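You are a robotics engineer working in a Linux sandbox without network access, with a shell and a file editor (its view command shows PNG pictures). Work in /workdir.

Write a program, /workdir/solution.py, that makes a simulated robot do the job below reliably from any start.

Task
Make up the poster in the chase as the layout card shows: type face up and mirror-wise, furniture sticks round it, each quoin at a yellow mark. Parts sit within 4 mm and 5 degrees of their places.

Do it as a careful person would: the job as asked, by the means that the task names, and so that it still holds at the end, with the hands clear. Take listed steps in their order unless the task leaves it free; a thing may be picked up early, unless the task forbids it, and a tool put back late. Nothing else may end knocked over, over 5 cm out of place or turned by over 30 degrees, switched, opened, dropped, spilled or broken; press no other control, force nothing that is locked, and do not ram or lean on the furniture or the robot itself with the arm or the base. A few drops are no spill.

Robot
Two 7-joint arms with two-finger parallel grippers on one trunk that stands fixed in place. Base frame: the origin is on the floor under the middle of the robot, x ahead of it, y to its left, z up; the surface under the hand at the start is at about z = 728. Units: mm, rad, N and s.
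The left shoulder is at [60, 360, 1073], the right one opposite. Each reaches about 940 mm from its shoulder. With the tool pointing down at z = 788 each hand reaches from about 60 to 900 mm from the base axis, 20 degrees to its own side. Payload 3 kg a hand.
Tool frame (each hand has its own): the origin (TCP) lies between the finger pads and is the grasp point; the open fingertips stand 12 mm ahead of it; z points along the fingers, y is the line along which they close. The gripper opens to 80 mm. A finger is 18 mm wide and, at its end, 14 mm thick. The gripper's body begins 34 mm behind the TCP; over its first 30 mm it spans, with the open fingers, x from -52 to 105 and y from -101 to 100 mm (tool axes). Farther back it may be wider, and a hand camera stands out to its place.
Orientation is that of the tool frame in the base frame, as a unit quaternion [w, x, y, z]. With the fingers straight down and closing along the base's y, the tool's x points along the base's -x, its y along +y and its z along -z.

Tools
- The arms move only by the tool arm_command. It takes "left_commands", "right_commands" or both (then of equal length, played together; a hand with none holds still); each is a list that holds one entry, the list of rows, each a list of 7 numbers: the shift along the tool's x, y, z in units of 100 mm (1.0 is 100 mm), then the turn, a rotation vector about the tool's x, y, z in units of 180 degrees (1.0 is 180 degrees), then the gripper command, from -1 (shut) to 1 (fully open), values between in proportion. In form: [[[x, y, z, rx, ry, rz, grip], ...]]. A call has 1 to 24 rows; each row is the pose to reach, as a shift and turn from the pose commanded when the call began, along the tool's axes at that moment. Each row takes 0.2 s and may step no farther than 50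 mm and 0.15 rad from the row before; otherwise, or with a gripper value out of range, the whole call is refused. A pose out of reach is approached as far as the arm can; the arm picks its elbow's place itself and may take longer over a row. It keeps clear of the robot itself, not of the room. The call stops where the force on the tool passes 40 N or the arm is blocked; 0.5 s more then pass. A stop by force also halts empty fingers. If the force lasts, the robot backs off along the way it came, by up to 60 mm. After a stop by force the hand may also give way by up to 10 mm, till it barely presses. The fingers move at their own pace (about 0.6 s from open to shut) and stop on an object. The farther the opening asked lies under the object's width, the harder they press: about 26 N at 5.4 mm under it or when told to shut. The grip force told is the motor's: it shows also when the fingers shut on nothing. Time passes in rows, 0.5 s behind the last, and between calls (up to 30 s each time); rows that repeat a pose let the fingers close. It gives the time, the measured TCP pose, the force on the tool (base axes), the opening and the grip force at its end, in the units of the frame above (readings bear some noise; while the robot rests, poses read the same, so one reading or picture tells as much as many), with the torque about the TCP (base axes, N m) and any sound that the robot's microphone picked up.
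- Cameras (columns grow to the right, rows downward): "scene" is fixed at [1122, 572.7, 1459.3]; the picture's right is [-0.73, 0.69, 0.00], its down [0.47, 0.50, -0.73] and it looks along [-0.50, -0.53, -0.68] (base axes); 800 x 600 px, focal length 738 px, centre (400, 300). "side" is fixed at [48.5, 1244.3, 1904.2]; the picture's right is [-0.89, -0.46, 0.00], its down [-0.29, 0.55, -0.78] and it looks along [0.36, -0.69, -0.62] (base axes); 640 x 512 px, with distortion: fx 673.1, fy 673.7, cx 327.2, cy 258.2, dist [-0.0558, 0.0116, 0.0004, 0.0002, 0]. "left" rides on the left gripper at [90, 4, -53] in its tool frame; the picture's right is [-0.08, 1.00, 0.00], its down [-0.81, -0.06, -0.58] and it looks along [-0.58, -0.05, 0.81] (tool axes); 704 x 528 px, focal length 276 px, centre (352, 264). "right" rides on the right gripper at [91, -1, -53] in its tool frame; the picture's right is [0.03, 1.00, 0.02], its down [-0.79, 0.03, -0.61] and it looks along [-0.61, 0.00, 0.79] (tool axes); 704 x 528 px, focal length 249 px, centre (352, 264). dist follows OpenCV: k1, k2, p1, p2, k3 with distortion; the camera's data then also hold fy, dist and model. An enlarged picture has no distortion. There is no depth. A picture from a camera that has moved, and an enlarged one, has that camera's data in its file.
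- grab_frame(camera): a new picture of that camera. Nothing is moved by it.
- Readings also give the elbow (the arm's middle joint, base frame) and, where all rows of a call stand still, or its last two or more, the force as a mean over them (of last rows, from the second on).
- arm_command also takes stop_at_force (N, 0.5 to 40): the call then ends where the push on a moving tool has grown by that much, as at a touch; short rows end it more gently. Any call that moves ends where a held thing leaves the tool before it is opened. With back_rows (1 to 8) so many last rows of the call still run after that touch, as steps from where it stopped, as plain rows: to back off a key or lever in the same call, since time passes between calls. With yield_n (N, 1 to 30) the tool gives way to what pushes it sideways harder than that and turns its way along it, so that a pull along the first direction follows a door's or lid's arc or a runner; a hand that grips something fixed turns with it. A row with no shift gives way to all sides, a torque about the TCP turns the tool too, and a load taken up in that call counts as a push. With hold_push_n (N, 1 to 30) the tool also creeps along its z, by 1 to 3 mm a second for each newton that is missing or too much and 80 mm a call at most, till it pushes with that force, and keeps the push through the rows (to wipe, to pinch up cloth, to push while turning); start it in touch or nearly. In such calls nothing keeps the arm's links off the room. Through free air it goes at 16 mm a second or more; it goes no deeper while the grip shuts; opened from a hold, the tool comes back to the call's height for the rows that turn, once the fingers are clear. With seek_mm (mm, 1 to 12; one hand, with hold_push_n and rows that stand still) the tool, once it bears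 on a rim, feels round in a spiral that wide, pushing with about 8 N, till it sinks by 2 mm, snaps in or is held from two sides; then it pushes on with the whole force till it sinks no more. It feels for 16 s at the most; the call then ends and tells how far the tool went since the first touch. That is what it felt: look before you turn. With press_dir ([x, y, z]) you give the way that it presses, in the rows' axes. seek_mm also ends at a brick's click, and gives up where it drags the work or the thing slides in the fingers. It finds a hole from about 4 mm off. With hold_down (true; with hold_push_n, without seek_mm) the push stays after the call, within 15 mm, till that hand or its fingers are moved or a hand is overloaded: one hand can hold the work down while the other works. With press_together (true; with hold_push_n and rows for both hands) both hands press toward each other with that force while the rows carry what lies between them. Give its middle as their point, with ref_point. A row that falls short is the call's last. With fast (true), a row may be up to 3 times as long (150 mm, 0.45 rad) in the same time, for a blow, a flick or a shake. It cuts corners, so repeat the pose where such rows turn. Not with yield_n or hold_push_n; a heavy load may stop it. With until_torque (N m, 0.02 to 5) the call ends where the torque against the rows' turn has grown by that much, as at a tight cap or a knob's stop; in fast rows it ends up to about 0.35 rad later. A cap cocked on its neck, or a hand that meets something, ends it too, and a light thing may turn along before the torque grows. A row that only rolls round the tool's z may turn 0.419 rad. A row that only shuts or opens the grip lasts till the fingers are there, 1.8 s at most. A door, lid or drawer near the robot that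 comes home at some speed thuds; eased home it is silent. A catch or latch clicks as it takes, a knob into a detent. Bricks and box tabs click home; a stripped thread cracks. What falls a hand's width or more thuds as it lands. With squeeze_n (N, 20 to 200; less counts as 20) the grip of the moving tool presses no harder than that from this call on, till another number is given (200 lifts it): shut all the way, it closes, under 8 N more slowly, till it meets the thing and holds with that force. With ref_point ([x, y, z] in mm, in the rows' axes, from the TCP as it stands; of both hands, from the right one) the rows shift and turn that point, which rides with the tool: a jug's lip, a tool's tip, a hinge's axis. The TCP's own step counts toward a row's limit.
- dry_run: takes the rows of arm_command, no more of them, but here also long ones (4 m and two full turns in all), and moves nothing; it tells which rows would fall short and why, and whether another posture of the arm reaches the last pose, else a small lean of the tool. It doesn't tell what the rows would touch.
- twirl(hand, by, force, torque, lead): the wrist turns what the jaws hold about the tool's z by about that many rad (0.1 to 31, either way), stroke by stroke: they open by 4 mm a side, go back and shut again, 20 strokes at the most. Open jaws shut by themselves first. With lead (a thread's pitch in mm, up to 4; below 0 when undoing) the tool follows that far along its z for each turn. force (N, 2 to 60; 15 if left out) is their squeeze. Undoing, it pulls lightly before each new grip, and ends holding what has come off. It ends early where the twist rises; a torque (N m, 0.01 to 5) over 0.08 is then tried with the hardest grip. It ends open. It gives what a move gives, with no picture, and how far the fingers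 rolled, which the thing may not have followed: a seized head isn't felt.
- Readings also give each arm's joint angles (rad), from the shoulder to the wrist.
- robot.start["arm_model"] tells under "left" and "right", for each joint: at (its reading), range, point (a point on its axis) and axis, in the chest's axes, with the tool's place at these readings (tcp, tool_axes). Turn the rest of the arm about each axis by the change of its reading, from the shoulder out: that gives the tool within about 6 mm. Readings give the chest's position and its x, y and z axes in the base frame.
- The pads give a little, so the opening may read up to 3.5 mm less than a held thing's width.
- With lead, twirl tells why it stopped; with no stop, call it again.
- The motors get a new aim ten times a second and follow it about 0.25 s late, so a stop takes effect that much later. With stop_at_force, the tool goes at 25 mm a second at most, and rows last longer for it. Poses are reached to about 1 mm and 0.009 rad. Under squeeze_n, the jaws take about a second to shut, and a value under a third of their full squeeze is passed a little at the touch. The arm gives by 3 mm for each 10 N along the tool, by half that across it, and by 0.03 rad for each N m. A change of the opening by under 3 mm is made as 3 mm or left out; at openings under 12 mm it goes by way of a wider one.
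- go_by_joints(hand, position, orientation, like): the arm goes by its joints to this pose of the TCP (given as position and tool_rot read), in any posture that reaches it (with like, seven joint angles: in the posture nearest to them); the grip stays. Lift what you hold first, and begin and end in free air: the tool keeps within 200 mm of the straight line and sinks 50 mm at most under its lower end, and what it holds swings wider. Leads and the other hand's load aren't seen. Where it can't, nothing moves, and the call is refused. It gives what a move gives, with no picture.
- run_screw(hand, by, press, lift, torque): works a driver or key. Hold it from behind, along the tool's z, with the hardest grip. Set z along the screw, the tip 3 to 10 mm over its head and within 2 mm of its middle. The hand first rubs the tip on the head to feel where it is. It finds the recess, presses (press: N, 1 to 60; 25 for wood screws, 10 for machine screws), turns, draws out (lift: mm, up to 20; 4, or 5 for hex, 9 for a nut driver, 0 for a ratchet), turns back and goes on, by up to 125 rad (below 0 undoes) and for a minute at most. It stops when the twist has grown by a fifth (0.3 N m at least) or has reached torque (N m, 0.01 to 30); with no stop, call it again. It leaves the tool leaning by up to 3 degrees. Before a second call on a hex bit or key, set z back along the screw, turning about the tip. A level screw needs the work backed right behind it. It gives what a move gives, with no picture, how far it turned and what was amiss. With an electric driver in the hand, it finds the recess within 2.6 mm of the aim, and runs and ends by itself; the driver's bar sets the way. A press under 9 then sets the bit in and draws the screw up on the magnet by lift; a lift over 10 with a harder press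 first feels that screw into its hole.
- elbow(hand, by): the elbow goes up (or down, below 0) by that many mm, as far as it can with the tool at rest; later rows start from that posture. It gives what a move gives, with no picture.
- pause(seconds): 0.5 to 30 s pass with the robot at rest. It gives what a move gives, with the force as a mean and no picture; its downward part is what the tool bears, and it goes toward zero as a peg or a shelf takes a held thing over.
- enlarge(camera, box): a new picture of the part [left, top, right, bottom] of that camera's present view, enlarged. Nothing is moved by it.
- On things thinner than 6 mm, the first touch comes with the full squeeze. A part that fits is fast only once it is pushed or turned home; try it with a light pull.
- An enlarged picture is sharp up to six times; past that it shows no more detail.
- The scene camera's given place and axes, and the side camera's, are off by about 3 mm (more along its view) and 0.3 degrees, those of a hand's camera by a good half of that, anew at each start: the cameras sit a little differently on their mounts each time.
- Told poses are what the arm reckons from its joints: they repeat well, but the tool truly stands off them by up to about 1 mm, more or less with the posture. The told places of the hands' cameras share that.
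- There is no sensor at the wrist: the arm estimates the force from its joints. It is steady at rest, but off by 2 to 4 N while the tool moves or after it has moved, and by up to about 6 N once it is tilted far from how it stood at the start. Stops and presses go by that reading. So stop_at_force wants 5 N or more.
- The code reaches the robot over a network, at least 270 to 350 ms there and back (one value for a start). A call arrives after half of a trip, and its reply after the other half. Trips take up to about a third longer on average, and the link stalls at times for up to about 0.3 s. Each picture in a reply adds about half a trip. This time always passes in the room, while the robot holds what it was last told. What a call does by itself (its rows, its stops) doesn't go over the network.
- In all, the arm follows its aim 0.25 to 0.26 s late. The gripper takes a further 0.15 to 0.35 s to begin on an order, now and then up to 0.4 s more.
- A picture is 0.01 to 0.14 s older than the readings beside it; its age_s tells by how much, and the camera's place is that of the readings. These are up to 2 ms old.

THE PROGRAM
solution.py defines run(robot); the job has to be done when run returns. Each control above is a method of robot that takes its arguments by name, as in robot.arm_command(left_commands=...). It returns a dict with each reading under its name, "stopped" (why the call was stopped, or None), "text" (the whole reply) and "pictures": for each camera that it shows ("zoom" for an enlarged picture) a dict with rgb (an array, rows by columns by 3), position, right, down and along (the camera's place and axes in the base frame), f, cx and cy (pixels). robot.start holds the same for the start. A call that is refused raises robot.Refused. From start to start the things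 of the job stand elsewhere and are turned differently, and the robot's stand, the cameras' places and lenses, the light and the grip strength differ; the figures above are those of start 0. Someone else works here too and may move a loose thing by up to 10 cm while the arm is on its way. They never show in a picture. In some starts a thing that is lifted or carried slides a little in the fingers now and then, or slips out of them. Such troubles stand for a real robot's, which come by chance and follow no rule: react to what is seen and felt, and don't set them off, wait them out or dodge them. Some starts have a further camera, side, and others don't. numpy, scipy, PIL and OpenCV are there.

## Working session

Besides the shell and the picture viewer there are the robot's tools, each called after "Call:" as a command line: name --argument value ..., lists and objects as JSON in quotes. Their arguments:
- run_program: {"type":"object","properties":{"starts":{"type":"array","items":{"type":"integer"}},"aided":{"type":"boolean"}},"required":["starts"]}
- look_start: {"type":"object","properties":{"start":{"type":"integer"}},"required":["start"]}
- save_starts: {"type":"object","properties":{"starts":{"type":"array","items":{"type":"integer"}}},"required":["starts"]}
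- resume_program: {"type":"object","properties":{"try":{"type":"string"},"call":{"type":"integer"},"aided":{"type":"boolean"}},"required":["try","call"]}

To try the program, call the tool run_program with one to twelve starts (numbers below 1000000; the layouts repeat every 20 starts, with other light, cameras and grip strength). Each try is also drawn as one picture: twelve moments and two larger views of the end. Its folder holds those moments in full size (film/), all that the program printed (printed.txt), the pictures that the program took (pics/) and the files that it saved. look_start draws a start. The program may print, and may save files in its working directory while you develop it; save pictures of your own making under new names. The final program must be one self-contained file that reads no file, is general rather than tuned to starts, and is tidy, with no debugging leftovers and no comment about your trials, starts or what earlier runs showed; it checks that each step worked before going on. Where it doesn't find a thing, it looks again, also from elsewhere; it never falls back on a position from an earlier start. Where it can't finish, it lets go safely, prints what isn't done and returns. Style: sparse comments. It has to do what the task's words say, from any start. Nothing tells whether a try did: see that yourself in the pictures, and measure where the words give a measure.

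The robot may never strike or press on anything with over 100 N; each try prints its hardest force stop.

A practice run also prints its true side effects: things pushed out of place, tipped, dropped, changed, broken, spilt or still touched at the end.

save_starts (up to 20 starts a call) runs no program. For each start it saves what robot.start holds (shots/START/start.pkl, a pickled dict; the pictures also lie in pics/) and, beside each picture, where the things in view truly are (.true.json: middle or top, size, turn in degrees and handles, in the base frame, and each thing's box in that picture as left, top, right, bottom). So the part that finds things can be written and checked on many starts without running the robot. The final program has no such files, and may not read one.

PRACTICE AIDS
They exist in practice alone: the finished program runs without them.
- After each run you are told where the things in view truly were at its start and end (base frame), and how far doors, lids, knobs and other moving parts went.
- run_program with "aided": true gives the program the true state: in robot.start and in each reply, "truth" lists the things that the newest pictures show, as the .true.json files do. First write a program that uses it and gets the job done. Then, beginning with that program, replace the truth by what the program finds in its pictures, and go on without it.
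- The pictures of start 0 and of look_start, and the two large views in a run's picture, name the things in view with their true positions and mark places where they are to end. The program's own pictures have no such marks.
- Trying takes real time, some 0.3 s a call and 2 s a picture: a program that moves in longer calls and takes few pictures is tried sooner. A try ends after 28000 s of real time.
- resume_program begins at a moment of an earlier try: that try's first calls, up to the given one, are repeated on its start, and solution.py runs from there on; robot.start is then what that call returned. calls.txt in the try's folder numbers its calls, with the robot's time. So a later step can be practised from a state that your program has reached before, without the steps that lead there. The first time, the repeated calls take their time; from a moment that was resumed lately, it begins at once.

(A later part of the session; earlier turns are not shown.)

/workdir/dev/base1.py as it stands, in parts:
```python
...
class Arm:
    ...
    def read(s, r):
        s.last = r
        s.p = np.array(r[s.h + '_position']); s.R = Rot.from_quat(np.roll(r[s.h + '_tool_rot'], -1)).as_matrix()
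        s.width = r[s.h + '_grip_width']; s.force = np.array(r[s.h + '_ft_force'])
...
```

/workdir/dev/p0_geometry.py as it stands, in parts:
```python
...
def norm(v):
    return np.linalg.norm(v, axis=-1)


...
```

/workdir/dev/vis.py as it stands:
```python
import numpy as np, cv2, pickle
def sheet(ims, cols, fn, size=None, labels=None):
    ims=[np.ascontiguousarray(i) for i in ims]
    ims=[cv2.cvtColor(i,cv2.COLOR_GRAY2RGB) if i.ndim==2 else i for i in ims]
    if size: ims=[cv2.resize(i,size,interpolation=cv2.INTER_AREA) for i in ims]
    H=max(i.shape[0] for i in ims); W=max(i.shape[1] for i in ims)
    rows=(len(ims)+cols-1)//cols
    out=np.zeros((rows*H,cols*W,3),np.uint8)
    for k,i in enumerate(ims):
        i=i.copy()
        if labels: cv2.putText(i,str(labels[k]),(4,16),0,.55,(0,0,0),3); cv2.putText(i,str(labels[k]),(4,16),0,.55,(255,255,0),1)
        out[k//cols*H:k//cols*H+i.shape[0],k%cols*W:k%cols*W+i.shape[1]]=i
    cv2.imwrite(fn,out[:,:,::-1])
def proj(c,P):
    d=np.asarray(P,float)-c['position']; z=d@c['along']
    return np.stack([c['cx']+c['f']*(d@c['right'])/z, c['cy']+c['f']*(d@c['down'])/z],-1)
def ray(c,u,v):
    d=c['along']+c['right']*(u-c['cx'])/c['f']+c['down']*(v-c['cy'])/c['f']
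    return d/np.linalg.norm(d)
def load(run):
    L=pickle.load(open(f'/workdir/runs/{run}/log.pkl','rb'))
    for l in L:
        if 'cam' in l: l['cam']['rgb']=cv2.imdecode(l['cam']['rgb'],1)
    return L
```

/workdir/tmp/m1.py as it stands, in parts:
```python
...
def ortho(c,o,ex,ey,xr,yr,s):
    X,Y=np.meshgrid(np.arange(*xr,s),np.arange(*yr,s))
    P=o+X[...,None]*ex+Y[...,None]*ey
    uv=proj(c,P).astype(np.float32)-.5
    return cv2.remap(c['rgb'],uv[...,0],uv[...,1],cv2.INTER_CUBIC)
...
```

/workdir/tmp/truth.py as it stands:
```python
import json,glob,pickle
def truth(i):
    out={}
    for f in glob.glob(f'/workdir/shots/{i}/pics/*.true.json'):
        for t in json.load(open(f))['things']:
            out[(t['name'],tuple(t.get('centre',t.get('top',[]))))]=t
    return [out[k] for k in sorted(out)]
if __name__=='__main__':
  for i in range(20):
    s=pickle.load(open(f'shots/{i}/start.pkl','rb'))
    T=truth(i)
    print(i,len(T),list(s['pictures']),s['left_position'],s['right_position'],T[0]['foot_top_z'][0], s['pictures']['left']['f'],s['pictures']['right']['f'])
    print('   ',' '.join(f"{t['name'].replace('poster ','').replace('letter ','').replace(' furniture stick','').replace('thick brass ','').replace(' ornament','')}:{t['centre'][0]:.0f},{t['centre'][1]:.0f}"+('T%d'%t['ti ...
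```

View /workdir/start0/pics/000_scene.png

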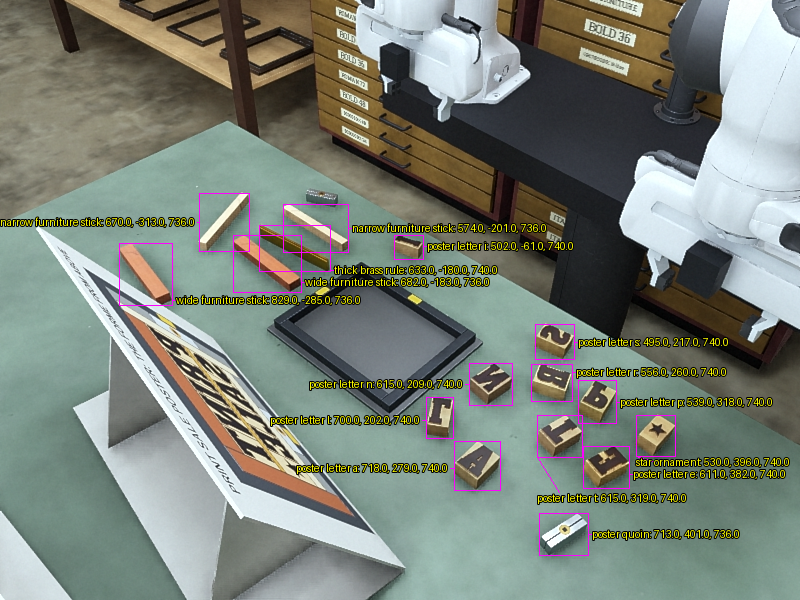

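```bash
cd /workdir && cat > tmp/v.py <<'E'
exec(open('dev/ds.py').read())
L=load('003_start8') if False else pickle.load(open('runs/003_start8/log.pkl','rb'))
ims=[]
for i in (4,5,6,7):
    c=L[i][2]; im=c['rgb']
    if im.ndim<3: im=cv2.imdecode(im,1)
    ims.append(im)
sheet(ims,2,'tmp/a.png')
L=load('006_start3')
sheet([l['cam']['rgb'] for l in L if l['tag'] in('survey',)],2,'tmp/b.png')
E
python3 tmp/v.py; python3 tmp/truth.py | cut -c1-330
```

```text
0 16 ['scene', 'right', 'left', 'side'] [555.8, 401.6, 980.0] [479.6, -73.2, 978.7] 728.0 275.7 249.3
    narrow:574,-201 narrow:670,-313 a:718,279 e:611,382 i:502,-61 l:700,202 n:615,209 p:539,318 r:556,260 s:495,217 t:615,319 quoin:713,401 star:530,396 rule:633,-180 wide:682,-183 wide:829,-285
1 16 ['scene', 'right', 'left', 'side'] [454.7, 247.7, 977.6] [489.7, -163.6, 960.1] 723.0 254.6 220.1
    narrow:473,-231 narrow:521,-291 a:562,167 e:501,175 i:676,246 l:425,181 n:663,184 p:427,311 r:440,-164 s:500,313 t:517,246 quoin:582,358 star:627,250 rule:576,-265 wide:667,-180 wide:678,-263
2 16 ['scene', 'right', 'left', 'side'] [477.6, 210.4, 1050.4] [484.9, -230.3, 1013.9] 738.0 250.5 268.3
    narrow:554,-413 narrow:750,-235 a:505,170 e:544,106 i:422,157 l:734,-11 n:429,52 p:546,319 r:652,221 s:642,283 t:724,-85 quoin:436,-55 star:628,109 rule:643,-273 wide:468,-254 wide:553,-271
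3 16 ['scene', 'right', 'left', 'side'] [616.6, 204.9, 1046.0] [530.8, -237.6, 1008.0] 722.0 277.5 236.1
    narrow:461,-320 narrow:748,-375 a:643,104 e:518,347 i:654,179 l:419,310 n:406,201 p:433,11 r:513,205 s:424,-146 t:534,92 quoin:425,113 star:560,294 rule:591,-280 wide:633,-344 wide:682,-274
4 16 ['scene', 'right', 'left', 'side'] [447.9, 255.8, 992.4] [519.5, -237.2, 1022.3] 736.0 252.8 231.6
    narrow:606,-245 narrow:686,-193 a:774,272 e:484,202 i:579,200 l:467,-276 n:566,307 p:502,424 r:671,239 s:500,-194 t:796,23 quoin:671,414 star:462,281 rule:697,-361 wide:556,-286 wide:755,-234
5 16 ['scene', 'right', 'left', 'side'] [513.6, 325.6, 1042.9] [632.9, -120.8, 1034.9] 724.0 223.8 266.7
    narrow:691,-256 narrow:755,-164 a:452,-164 e:519,422 i:521,266 l:438,326 n:783,262 p:750,178 r:602,288 s:436,234 t:640,208 quoin:488,358 star:442,-241 rule:770,1 wide:563,-309 wide:612,-258
6 16 ['scene', 'right', 'left', 'side'] [424.3, 298.1, 989.7] [670.6, -170.8, 1036.6] 727.0 261.3 223.3
    narrow:551,-193 narrow:633,-168 a:690,229 e:630,203 i:776,261 l:432,197 n:541,423 p:680,325 r:849,292 s:406,-218 t:559,224 quoin:387,-49 star:634,427 rule:496,-178 wide:591,-244 wide:702,-196
7 16 ['scene', 'right', 'left', 'side'] [613.8, 253.4, 1012.3] [591.8, -357.5, 1020.5] 733.0 264.5 262.5
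    narrow:505,-247 narrow:584,-291 a:708,216 e:572,179 i:453,261 l:441,68 n:647,160 p:542,382 r:428,-96 s:720,30 t:517,-424 quoin:448,-302 star:575,293 rule:544,-267 wide:633,-260 wide:789,-347
8 16 ['scene', 'right', 'left', 'side'] [609.4, 138.4, 1034.8] [554.7, -346.7, 1016.5] 729.0 253.2 227.9
    narrow:533,-239 narrow:734,-233 a:484,309 e:460,217 i:621,371 l:764,-40 n:393,313 p:491,-312 r:548,301 s:435,80 t:688,261 quoin:420,-105 star:579,221 rule:556,-119 wide:597,-219 wide:667,-229
9 16 ['scene', 'right', 'left', 'side'] [411.4, 338.5, 994.1] [407.2, -56.4, 1076.7] 735.0 246.7 224.8
    narrow:437,26 narrow:647,-272 a:438,-176 e:737,292 i:670,329 l:588,312 n:432,201 p:408,431 r:601,167 s:476,-256 t:428,267 quoin:524,348 star:532,152 rule:534,-244 wide:590,-221 wide:749,-246
10 16 ['scene', 'right', 'left', 'side'] [500.2, 276.5, 1007.0] [643.5, -160.1, 1070.8] 730.0 230.7 248.9
    narrow:425,-199 narrow:542,-232 a:466,459 e:457,315 i:717,269 l:648,202 n:460,255 p:589,428 r:562,319 s:444,25 t:554,-355 quoin:417,-66 star:552,247 rule:595,-188 wide:650,-173 wide:734,-128
11 16 ['scene', 'right', 'left', 'side'] [543.6, 409.6, 1034.4] [585.8, -105.3, 1039.3] 721.0 232.5 244.7
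    narrow:501,-228 narrow:556,-233 a:724,329 e:627,225 i:470,184 l:544,297 n:627,386 p:461,414 r:465,249 s:709,117 t:433,-249 quoin:395,-87 star:416,344 rule:623,-203 wide:526,-398 wide:705,-180
12 16 ['scene', 'right', 'left', 'side'] [563.7, 268.1, 1002.4] [613.2, -329.2, 1057.6] 720.0 250.2 254.7
    narrow:571,-258 narrow:678,-298 a:544,341 e:476,197 i:460,-257 l:491,101 n:671,320 p:581,179 r:655,205 s:652,144 t:463,283 quoin:484,1 star:441,-200 rule:639,-274 wide:536,-292 wide:771,-263
13 16 ['scene', 'right', 'left', 'side'] [499.8, 392.4, 966.5] [659.8, -171.9, 1025.3] 720.0 226.1 270.2
    narrow:610,-189 narrow:686,-253 a:725,276 e:603,204 i:812,253 l:576,339 n:708,430 p:669,319 r:509,-333 s:509,116 t:797,164 quoin:474,-29 star:504,298 rule:474,-176 wide:553,-229 wide:733,-202
14 16 ['scene', 'right', 'left', 'side'] [483.8, 267.2, 997.8] [546.9, -216.5, 996.4] 735.0 263.2 248.7
    narrow:591,-299 narrow:824,10 a:676,124 e:602,314 i:537,350 l:557,59 n:565,137 p:768,312 r:812,209 s:701,190 t:764,146 quoin:672,297 star:545,-58 rule:516,-222 wide:683,-334 wide:782,-352
15 16 ['scene', 'right', 'left', 'side'] [404.1, 360.4, 1029.9] [529.3, -86.9, 997.5] 734.0 256.2 271.0
    narrow:624,-129 narrow:715,-130 a:400,474 e:404,303 i:563,309 l:444,173 n:643,335 p:704,508 r:506,392 s:533,-246 t:464,310 quoin:416,39 star:462,476 rule:472,-100 wide:558,-122 wide:811,-91
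16 16 ['scene', 'right', 'left', 'side'] [519.0, 163.6, 1014.6] [526.3, -296.9, 1052.1] 737.0 250.7 237.9
    narrow:557,-328 narrow:731,-368 a:449,-307 e:523,234 i:686,58 l:766,-10 n:453,-142 p:524,303 r:603,249 s:481,-415 t:545,103 quoin:698,190 star:572,167 rule:510,-283 wide:619,-370 wide:678,-329
17 16 ['scene', 'right', 'left', 'side'] [620.8, 297.6, 993.5] [568.4, -200.6, 1053.1] 721.0 253.0 237.1
    narrow:647,-188 narrow:695,-224 a:450,400 e:571,226 i:693,193 l:541,168 n:755,-85 p:436,213 r:711,251 s:561,-383 t:555,383 quoin:432,85 star:460,-133 rule:577,-207 wide:501,-211 wide:760,-219
18 16 ['scene', 'right', 'left', 'side'] [504.0, 464.0, 1033.4] [479.3, -74.5, 1017.3] 727.0 259.7 255.9
    narrow:525,-128 narrow:662,-66 a:403,334 e:586,361 i:447,-109 l:703,419 n:442,34 p:753,342 r:537,449 s:539,520 t:553,288 quoin:464,432 star:666,354 rule:570,-122 wide:626,-118 wide:781,-110
19 16 ['scene', 'right', 'left', 'side'] [576.1, 187.0, 1080.7] [569.0, -262.8, 1038.4] 737.0 245.2 265.9
    narrow:538,-397 narrow:683,-425 a:490,69 e:644,52 i:414,-380 l:723,102 n:660,242 p:442,252 r:516,240 s:552,163 t:603,106 quoin:461,143 star:441,-187 rule:580,-391 wide:499,-336 wide:629,-399
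```

View /workdir/tmp/a.png

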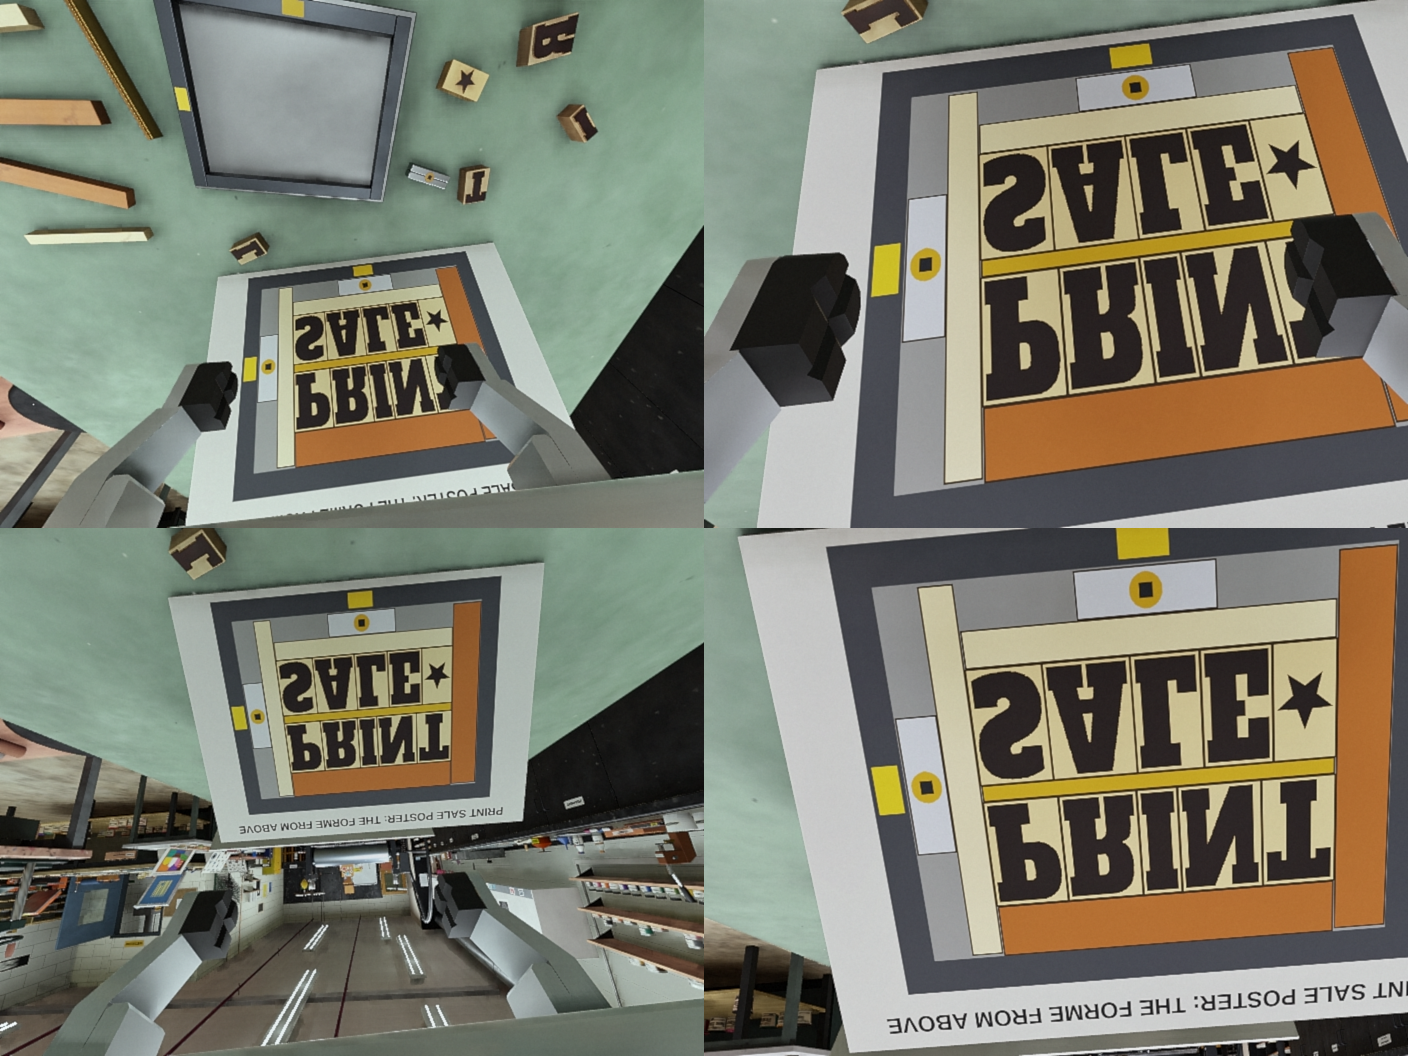

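View /workdir/tmp/b.png

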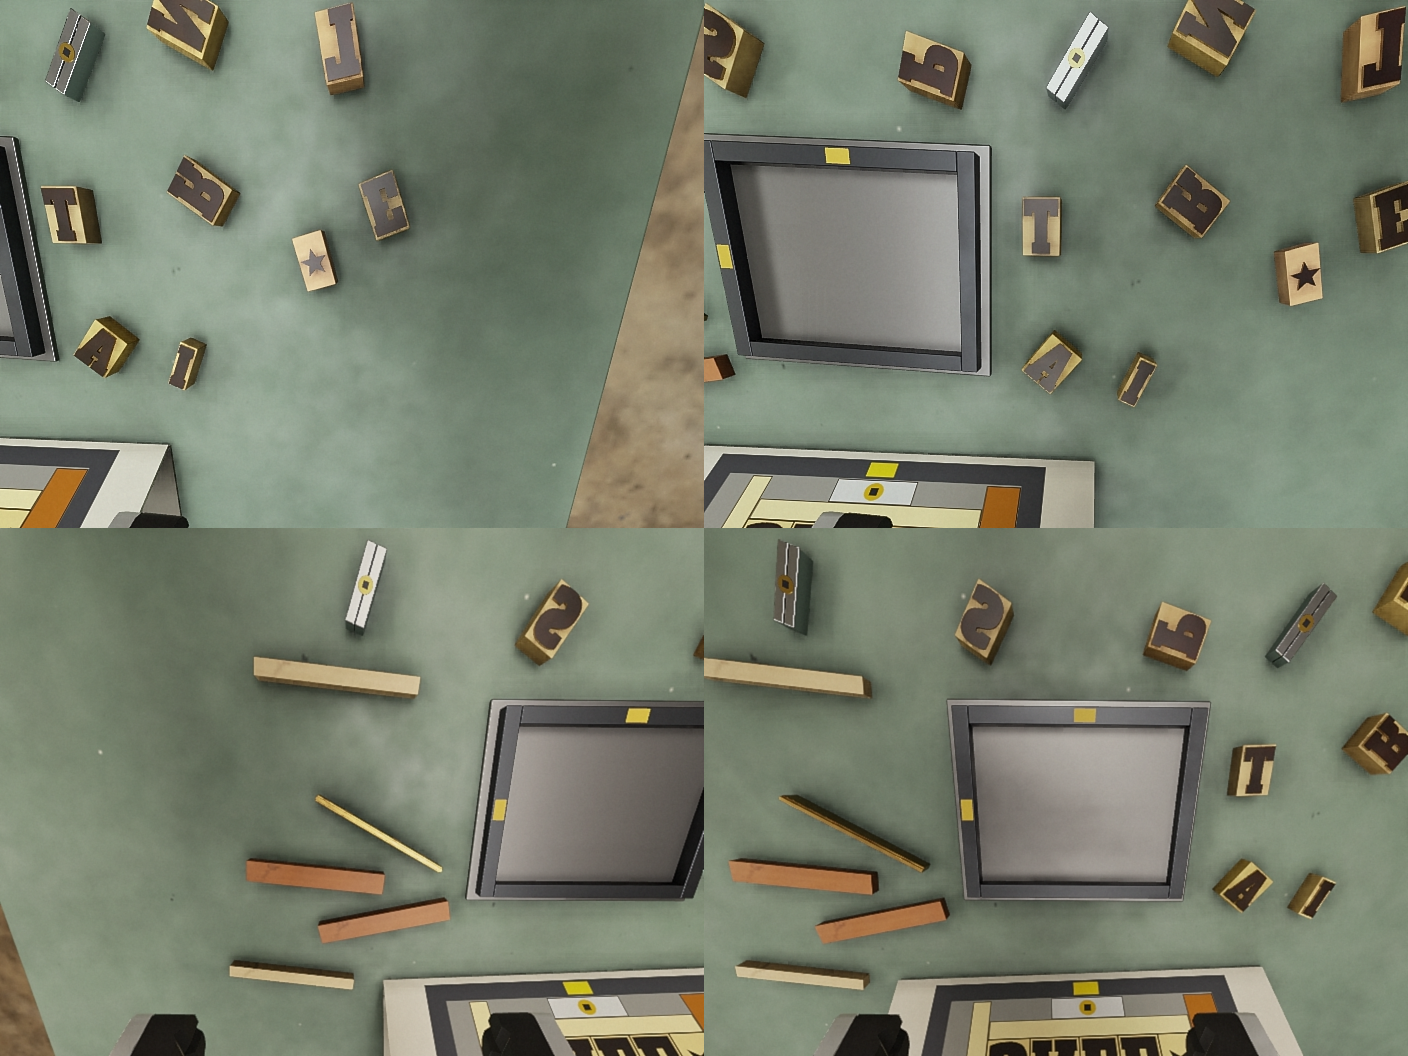

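```bash
cd /workdir && cat tmp/m1.py | head -30; python3 - <<'E'
import pickle,numpy as np
np.set_printoptions(precision=2,suppress=True,linewidth=200)
s=pickle.load(open('shots/0/start.pkl','rb'))
m=s['arm_model']['left']
print(m if not isinstance(m,dict) else {k:v for k,v in m.items()})
print([k for k in s])
E
```

```text
import sys; sys.path.insert(0,'dev')
from vis import *
from scipy import ndimage as ndi
L=pickle.load(open('runs/003_start8/log.pkl','rb'))
def marks(c):
    im=c['rgb'].astype(float); m=((im[...,0]+im[...,1])/2-im[...,2]>70)&(im[...,1]>.75*im[...,0])
    n,lab,st,cen=cv2.connectedComponentsWithStats(m.astype(np.uint8))
    return [(cen[k],st[k,4]) for k in range(1,n) if st[k,4]>500]
def tri(obs):
    A=np.zeros((3,3));b=np.zeros(3)
    for c,(u,v) in obs:
        d=ray(c,u,v);M=np.eye(3)-np.outer(d,d);A+=M;b+=M@c['position']
    P=np.linalg.solve(A,b); return P,[np.round(proj(c,P)-uv,1) for c,uv in obs]
def ortho(c,o,ex,ey,xr,yr,s):
    X,Y=np.meshgrid(np.arange(*xr,s),np.arange(*yr,s))
    P=o+X[...,None]*ex+Y[...,None]*ey
    uv=proj(c,P).astype(np.float32)-.5
    return cv2.remap(c['rgb'],uv[...,0],uv[...,1],cv2.INTER_CUBIC)
if __name__=='__main__':
    C=[L[i][2] for i in (1,2,3)]
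    for c in C: print(marks(c))
    def near(c,p): return min(marks(c),key=lambda m:np.linalg.norm(m[0]-p))[0]+.5
    A=tri([(c,near(c,p)) for c,p in zip(C,[(381,96),(234,212),(392,121)])]);print(A)
    B=tri([(c,near(c,p)) for c,p in zip(C,[(83,278),(286,484),(81,304)])]);print(B)
    print(np.linalg.norm(A[0]-B[0]))
    z=(A[0][2]+B[0][2])/2
    c=C[0]
    def onz(c,u,v,z): d=ray(c,u,v); return c['position']+d*(z-c['position'][2])/d[2]
    p1=onz(c,120,94,z);p2=onz(c,609,133,z); ex=(p2-p1)/np.linalg.norm(p2-p1); ey=np.cross(ex,[0,0,1]); print(p1,p2,ex,ey)
    ims=[ortho(c,p1,ex,ey,(-30,220),(-30,170),.25) for c in C]
{'at': [-0.08779, -0.0267, 0.00436, 2.35532, -0.00105, 0.81315, -0.08343], 'range': [[-2.86234, 2.86234], [-1.72788, 1.72788], [-2.86234, 2.86234], [0.10472, 3.03687], [-2.86234, 2.86234], [-0.57596, 3.12414], [-3.64774, 2.07694]], 'point': [[60.0, 360.0, 0.0], [60.0, 360.0, 0.0], [51.6, 359.3, 315.9], [133.8, 366.1, 318.1], [468.2, 394.1, 114.1], [468.2, 394.1, 114.1], [555.9, 401.5, 7.1]], 'axis': [[0.0, 0.0, -1.0], [-0.0877, 0.9962, 0.0], [0.0266, 0.0023, -0.9996], [-0.0833, 0.9965, 0.0001], [-0.7238, -0.0606, 0.6873], [-0.0826, 0.9966, 0.0009], [0.0002, -0.0008, 1.0]], 'slides': [False, False, False, False, False, False, False], 'tcp': [555.9, 401.5, -92.9], 'tool_axes': [[-1.0, 0.0007, 0.0003], [0.0007, 1.0, 0.0008], [-0.0002, 0.0008, -1.0]]}
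['stopped', 'text', 'time', 'left_position', 'left_tool_rot', 'left_ft_force', 'left_torque', 'left_grip_width', 'left_grasp_force', 'left_joint angles', 'left_elbow', 'right_position', 'right_tool_rot', 'right_ft_force', 'right_torque', 'right_grip_width', 'right_grasp_force', 'right_joint angles', 'right_elbow', 'chest position', 'chest axes', 'pictures', 'arm_model']
```

```bash
cd /workdir && cat > tmp/v.py <<'E'
exec(open('tmp/m1.py').read().split("if __name__")[0])
np.set_printoptions(precision=2,suppress=True,linewidth=200)
c4,c5,c6,c7=[L[i][2] for i in (4,5,6,7)]
print([c['position'] for c in (c4,c5,c6,c7)])
s=pickle.load(open('shots/8/start.pkl','rb'))['pictures']
sheet([s[k]['rgb'] for k in s],2,'tmp/a.png',labels=list(s))
E
python3 tmp/v.py
```

```text
[array([ 590.5,   78.6, 1059.7]), array([ 590.4,   78.6, 1059.6]), array([ 590.5,   80. , 1040.3]), array([ 590.6,   80. , 1040.3])]
```

View /workdir/tmp/a.png

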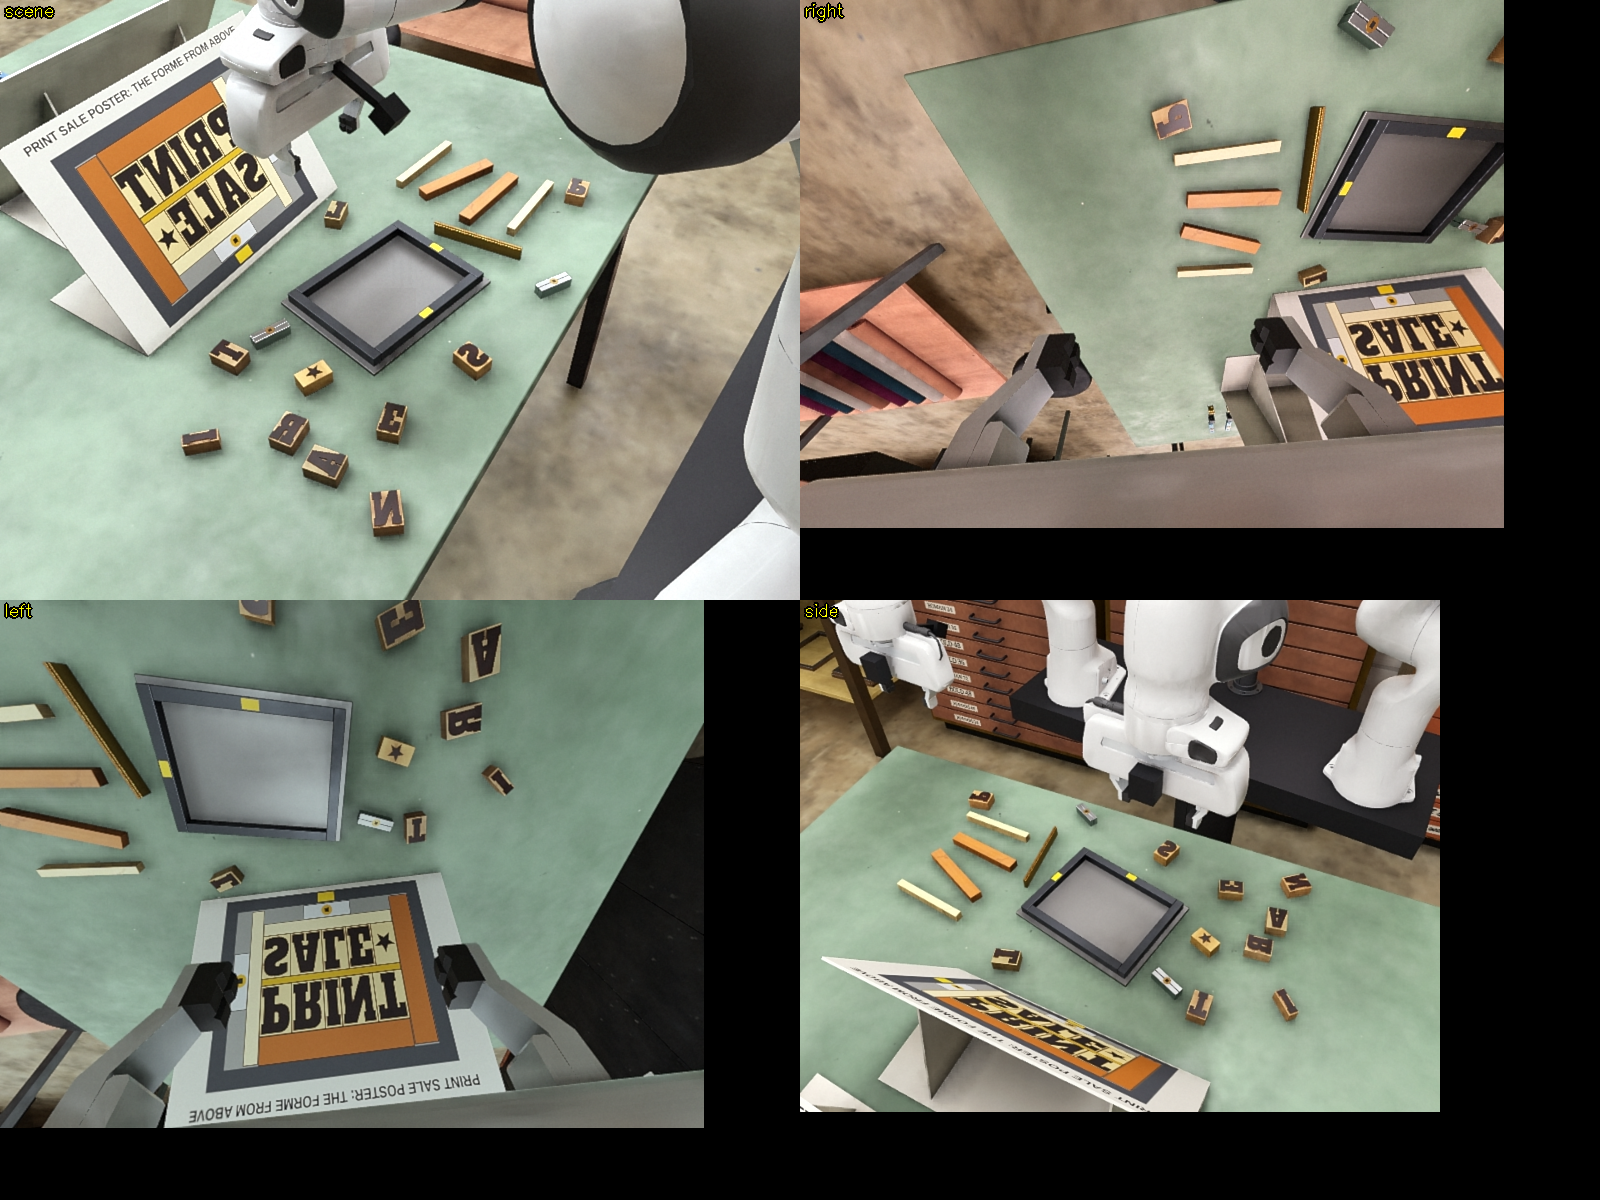

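```bash
cd /workdir && cat > tmp/v.py <<'E'
exec(open('tmp/m1.py').read().split("if __name__")[0])
from scipy.optimize import least_squares
np.set_printoptions(precision=3,suppress=True,linewidth=200)
c4,c5,c6,c7=[L[i][2] for i in (4,5,6,7)]
s=pickle.load(open('shots/8/start.pkl','rb'))['pictures']
obs=[(c6,1,0,(169.5,69.5)),(c6,-1,0,(544.5,35)),(c6,1,1,(225.5,314.5)),(c6,-1,1,(524.5,293)),(c4,1,0,(218.5,277)),(c4,-1,0,(493,243)),(s['left'],1,0,(202.5,301)),(s['left'],-1,0,(440,273)),(s['right'],1,0,(472,293)),(s['right'],-1,0,(686,267.5))]
def frame(x):
    ex=np.array([np.sin(x[2]),-np.cos(x[2]),0]); f=np.array([np.cos(x[2]),np.sin(x[2]),0]); ey=f*np.cos(x[3])+np.array([0,0,np.sin(x[3])])
    return np.array([x[0],x[1],x[6]]),ex,ey
def res(x):
    o,ex,ey=frame(x)
    return np.r_[np.concatenate([proj(c,o+a*ex*x[4]/2+b*ey*x[5])-uv for c,a,b,uv in obs]),(x[6]-730.5)]
r=least_squares(res,[800,100,0,1,350,280,730]); print(r.x,np.degrees(r.x[3]),np.abs(r.fun).max())
o,ex,ey=frame(r.x)
im=ortho(c7,o,ex,-ey,(-180,180),(-290,10),1/3)
for v in range(-180,180,20): cv2.line(im,((v+180)*3,0),((v+180)*3,900),(0,120,255),1); cv2.putText(im,str(v),((v+180)*3+2,12),0,.4,(255,0,0))
for v in range(0,290,20): cv2.line(im,(0,(290-v)*3),(1080,(290-v)*3),(0,120,255),1); cv2.putText(im,str(v),(2,(290-v)*3-2),0,.4,(255,0,0))
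sheet([im],1,'tmp/a.png')
im=ortho(c7,o,ex,ey,(-180,180),(-10,290),.25).astype(float)
from scipy.signal import find_peaks
def pk(line,off):
    g=np.linalg.norm(np.gradient(line,axis=0),axis=1); k=find_peaks(g,height=8,distance=5)[0]; return np.round(k*.25+off,1)
for y in (14,35,70,215): print('y',y,pk(im[(y+10)*4-4:(y+10)*4+4].mean(0),-180))
for x in (-110,-20,-5,90,112,135): print('x',x,pk(im[:,(x+180)*4-4:(x+180)*4+4].mean(1),-10))
E
python3 tmp/v.py
```

```text
[797.744 111.744   0.078   1.047 425.228 305.011 732.37 ] 59.978839896810975 3.0763571883012446
y 14 [-19.   9. 168.]
y 35 [-149.  -143.5 -111.5  -43.8  -10.2    0.2   34.   102.5  120.8  147.   168. ]
y 70 [-150.5 -144.  -142.8 -111.5 -110.   100.2  102.5  121.   147.   168. ]
y 215 [-157.2 -144.2 -142.8 -112.5 -111.2 -109.8  100.5  103.   121.2  147.5  168.5]
x -110 [ 21.2  29.5  54.8  74.2  75.5 138.5 147.8 149.2 211.8 213.2 244.5 266.5 282.5]
x -20 [ 13.8  29.2  31.   54.   55.5  74.   75.2  77.   78.2  95.2  96.5 123.5 136.5 138.2 139.5 147.8 149.  150.8 152.  163.2 197.5 208.8 210.  211.8 213.2 244.2 266.5 282.5 284.8 288. ]
x -5 [ 12.8  26.5  29.2  30.8  33.2  38.5  46.   51.5  54.   55.2  74.   75.2  77.  136.5 138.2 139.5 147.8 149.  150.8 152.  210.  211.8 213.2 244.  245.5 266.2]
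x 90 [  5.    7.8  29.   55.2  73.8  75.2  78.   95.5 101.8 134.8 138.2 139.5 147.5 148.8 150.8 152.  208.2 209.5 211.8 213.  244.  245.2 266.2 286.2 287.8]
x 112 [  3.2   7.8  29.   31.5 242.2 243.5 244.8 266.2 283.2 285.  289. ]
x 135 [  1.2   7.5  29.   97.8 127.8 133.2 140.5 145.8 175.8 245.  264.8 266.2 283.5 285.  286.8 289.2]
```

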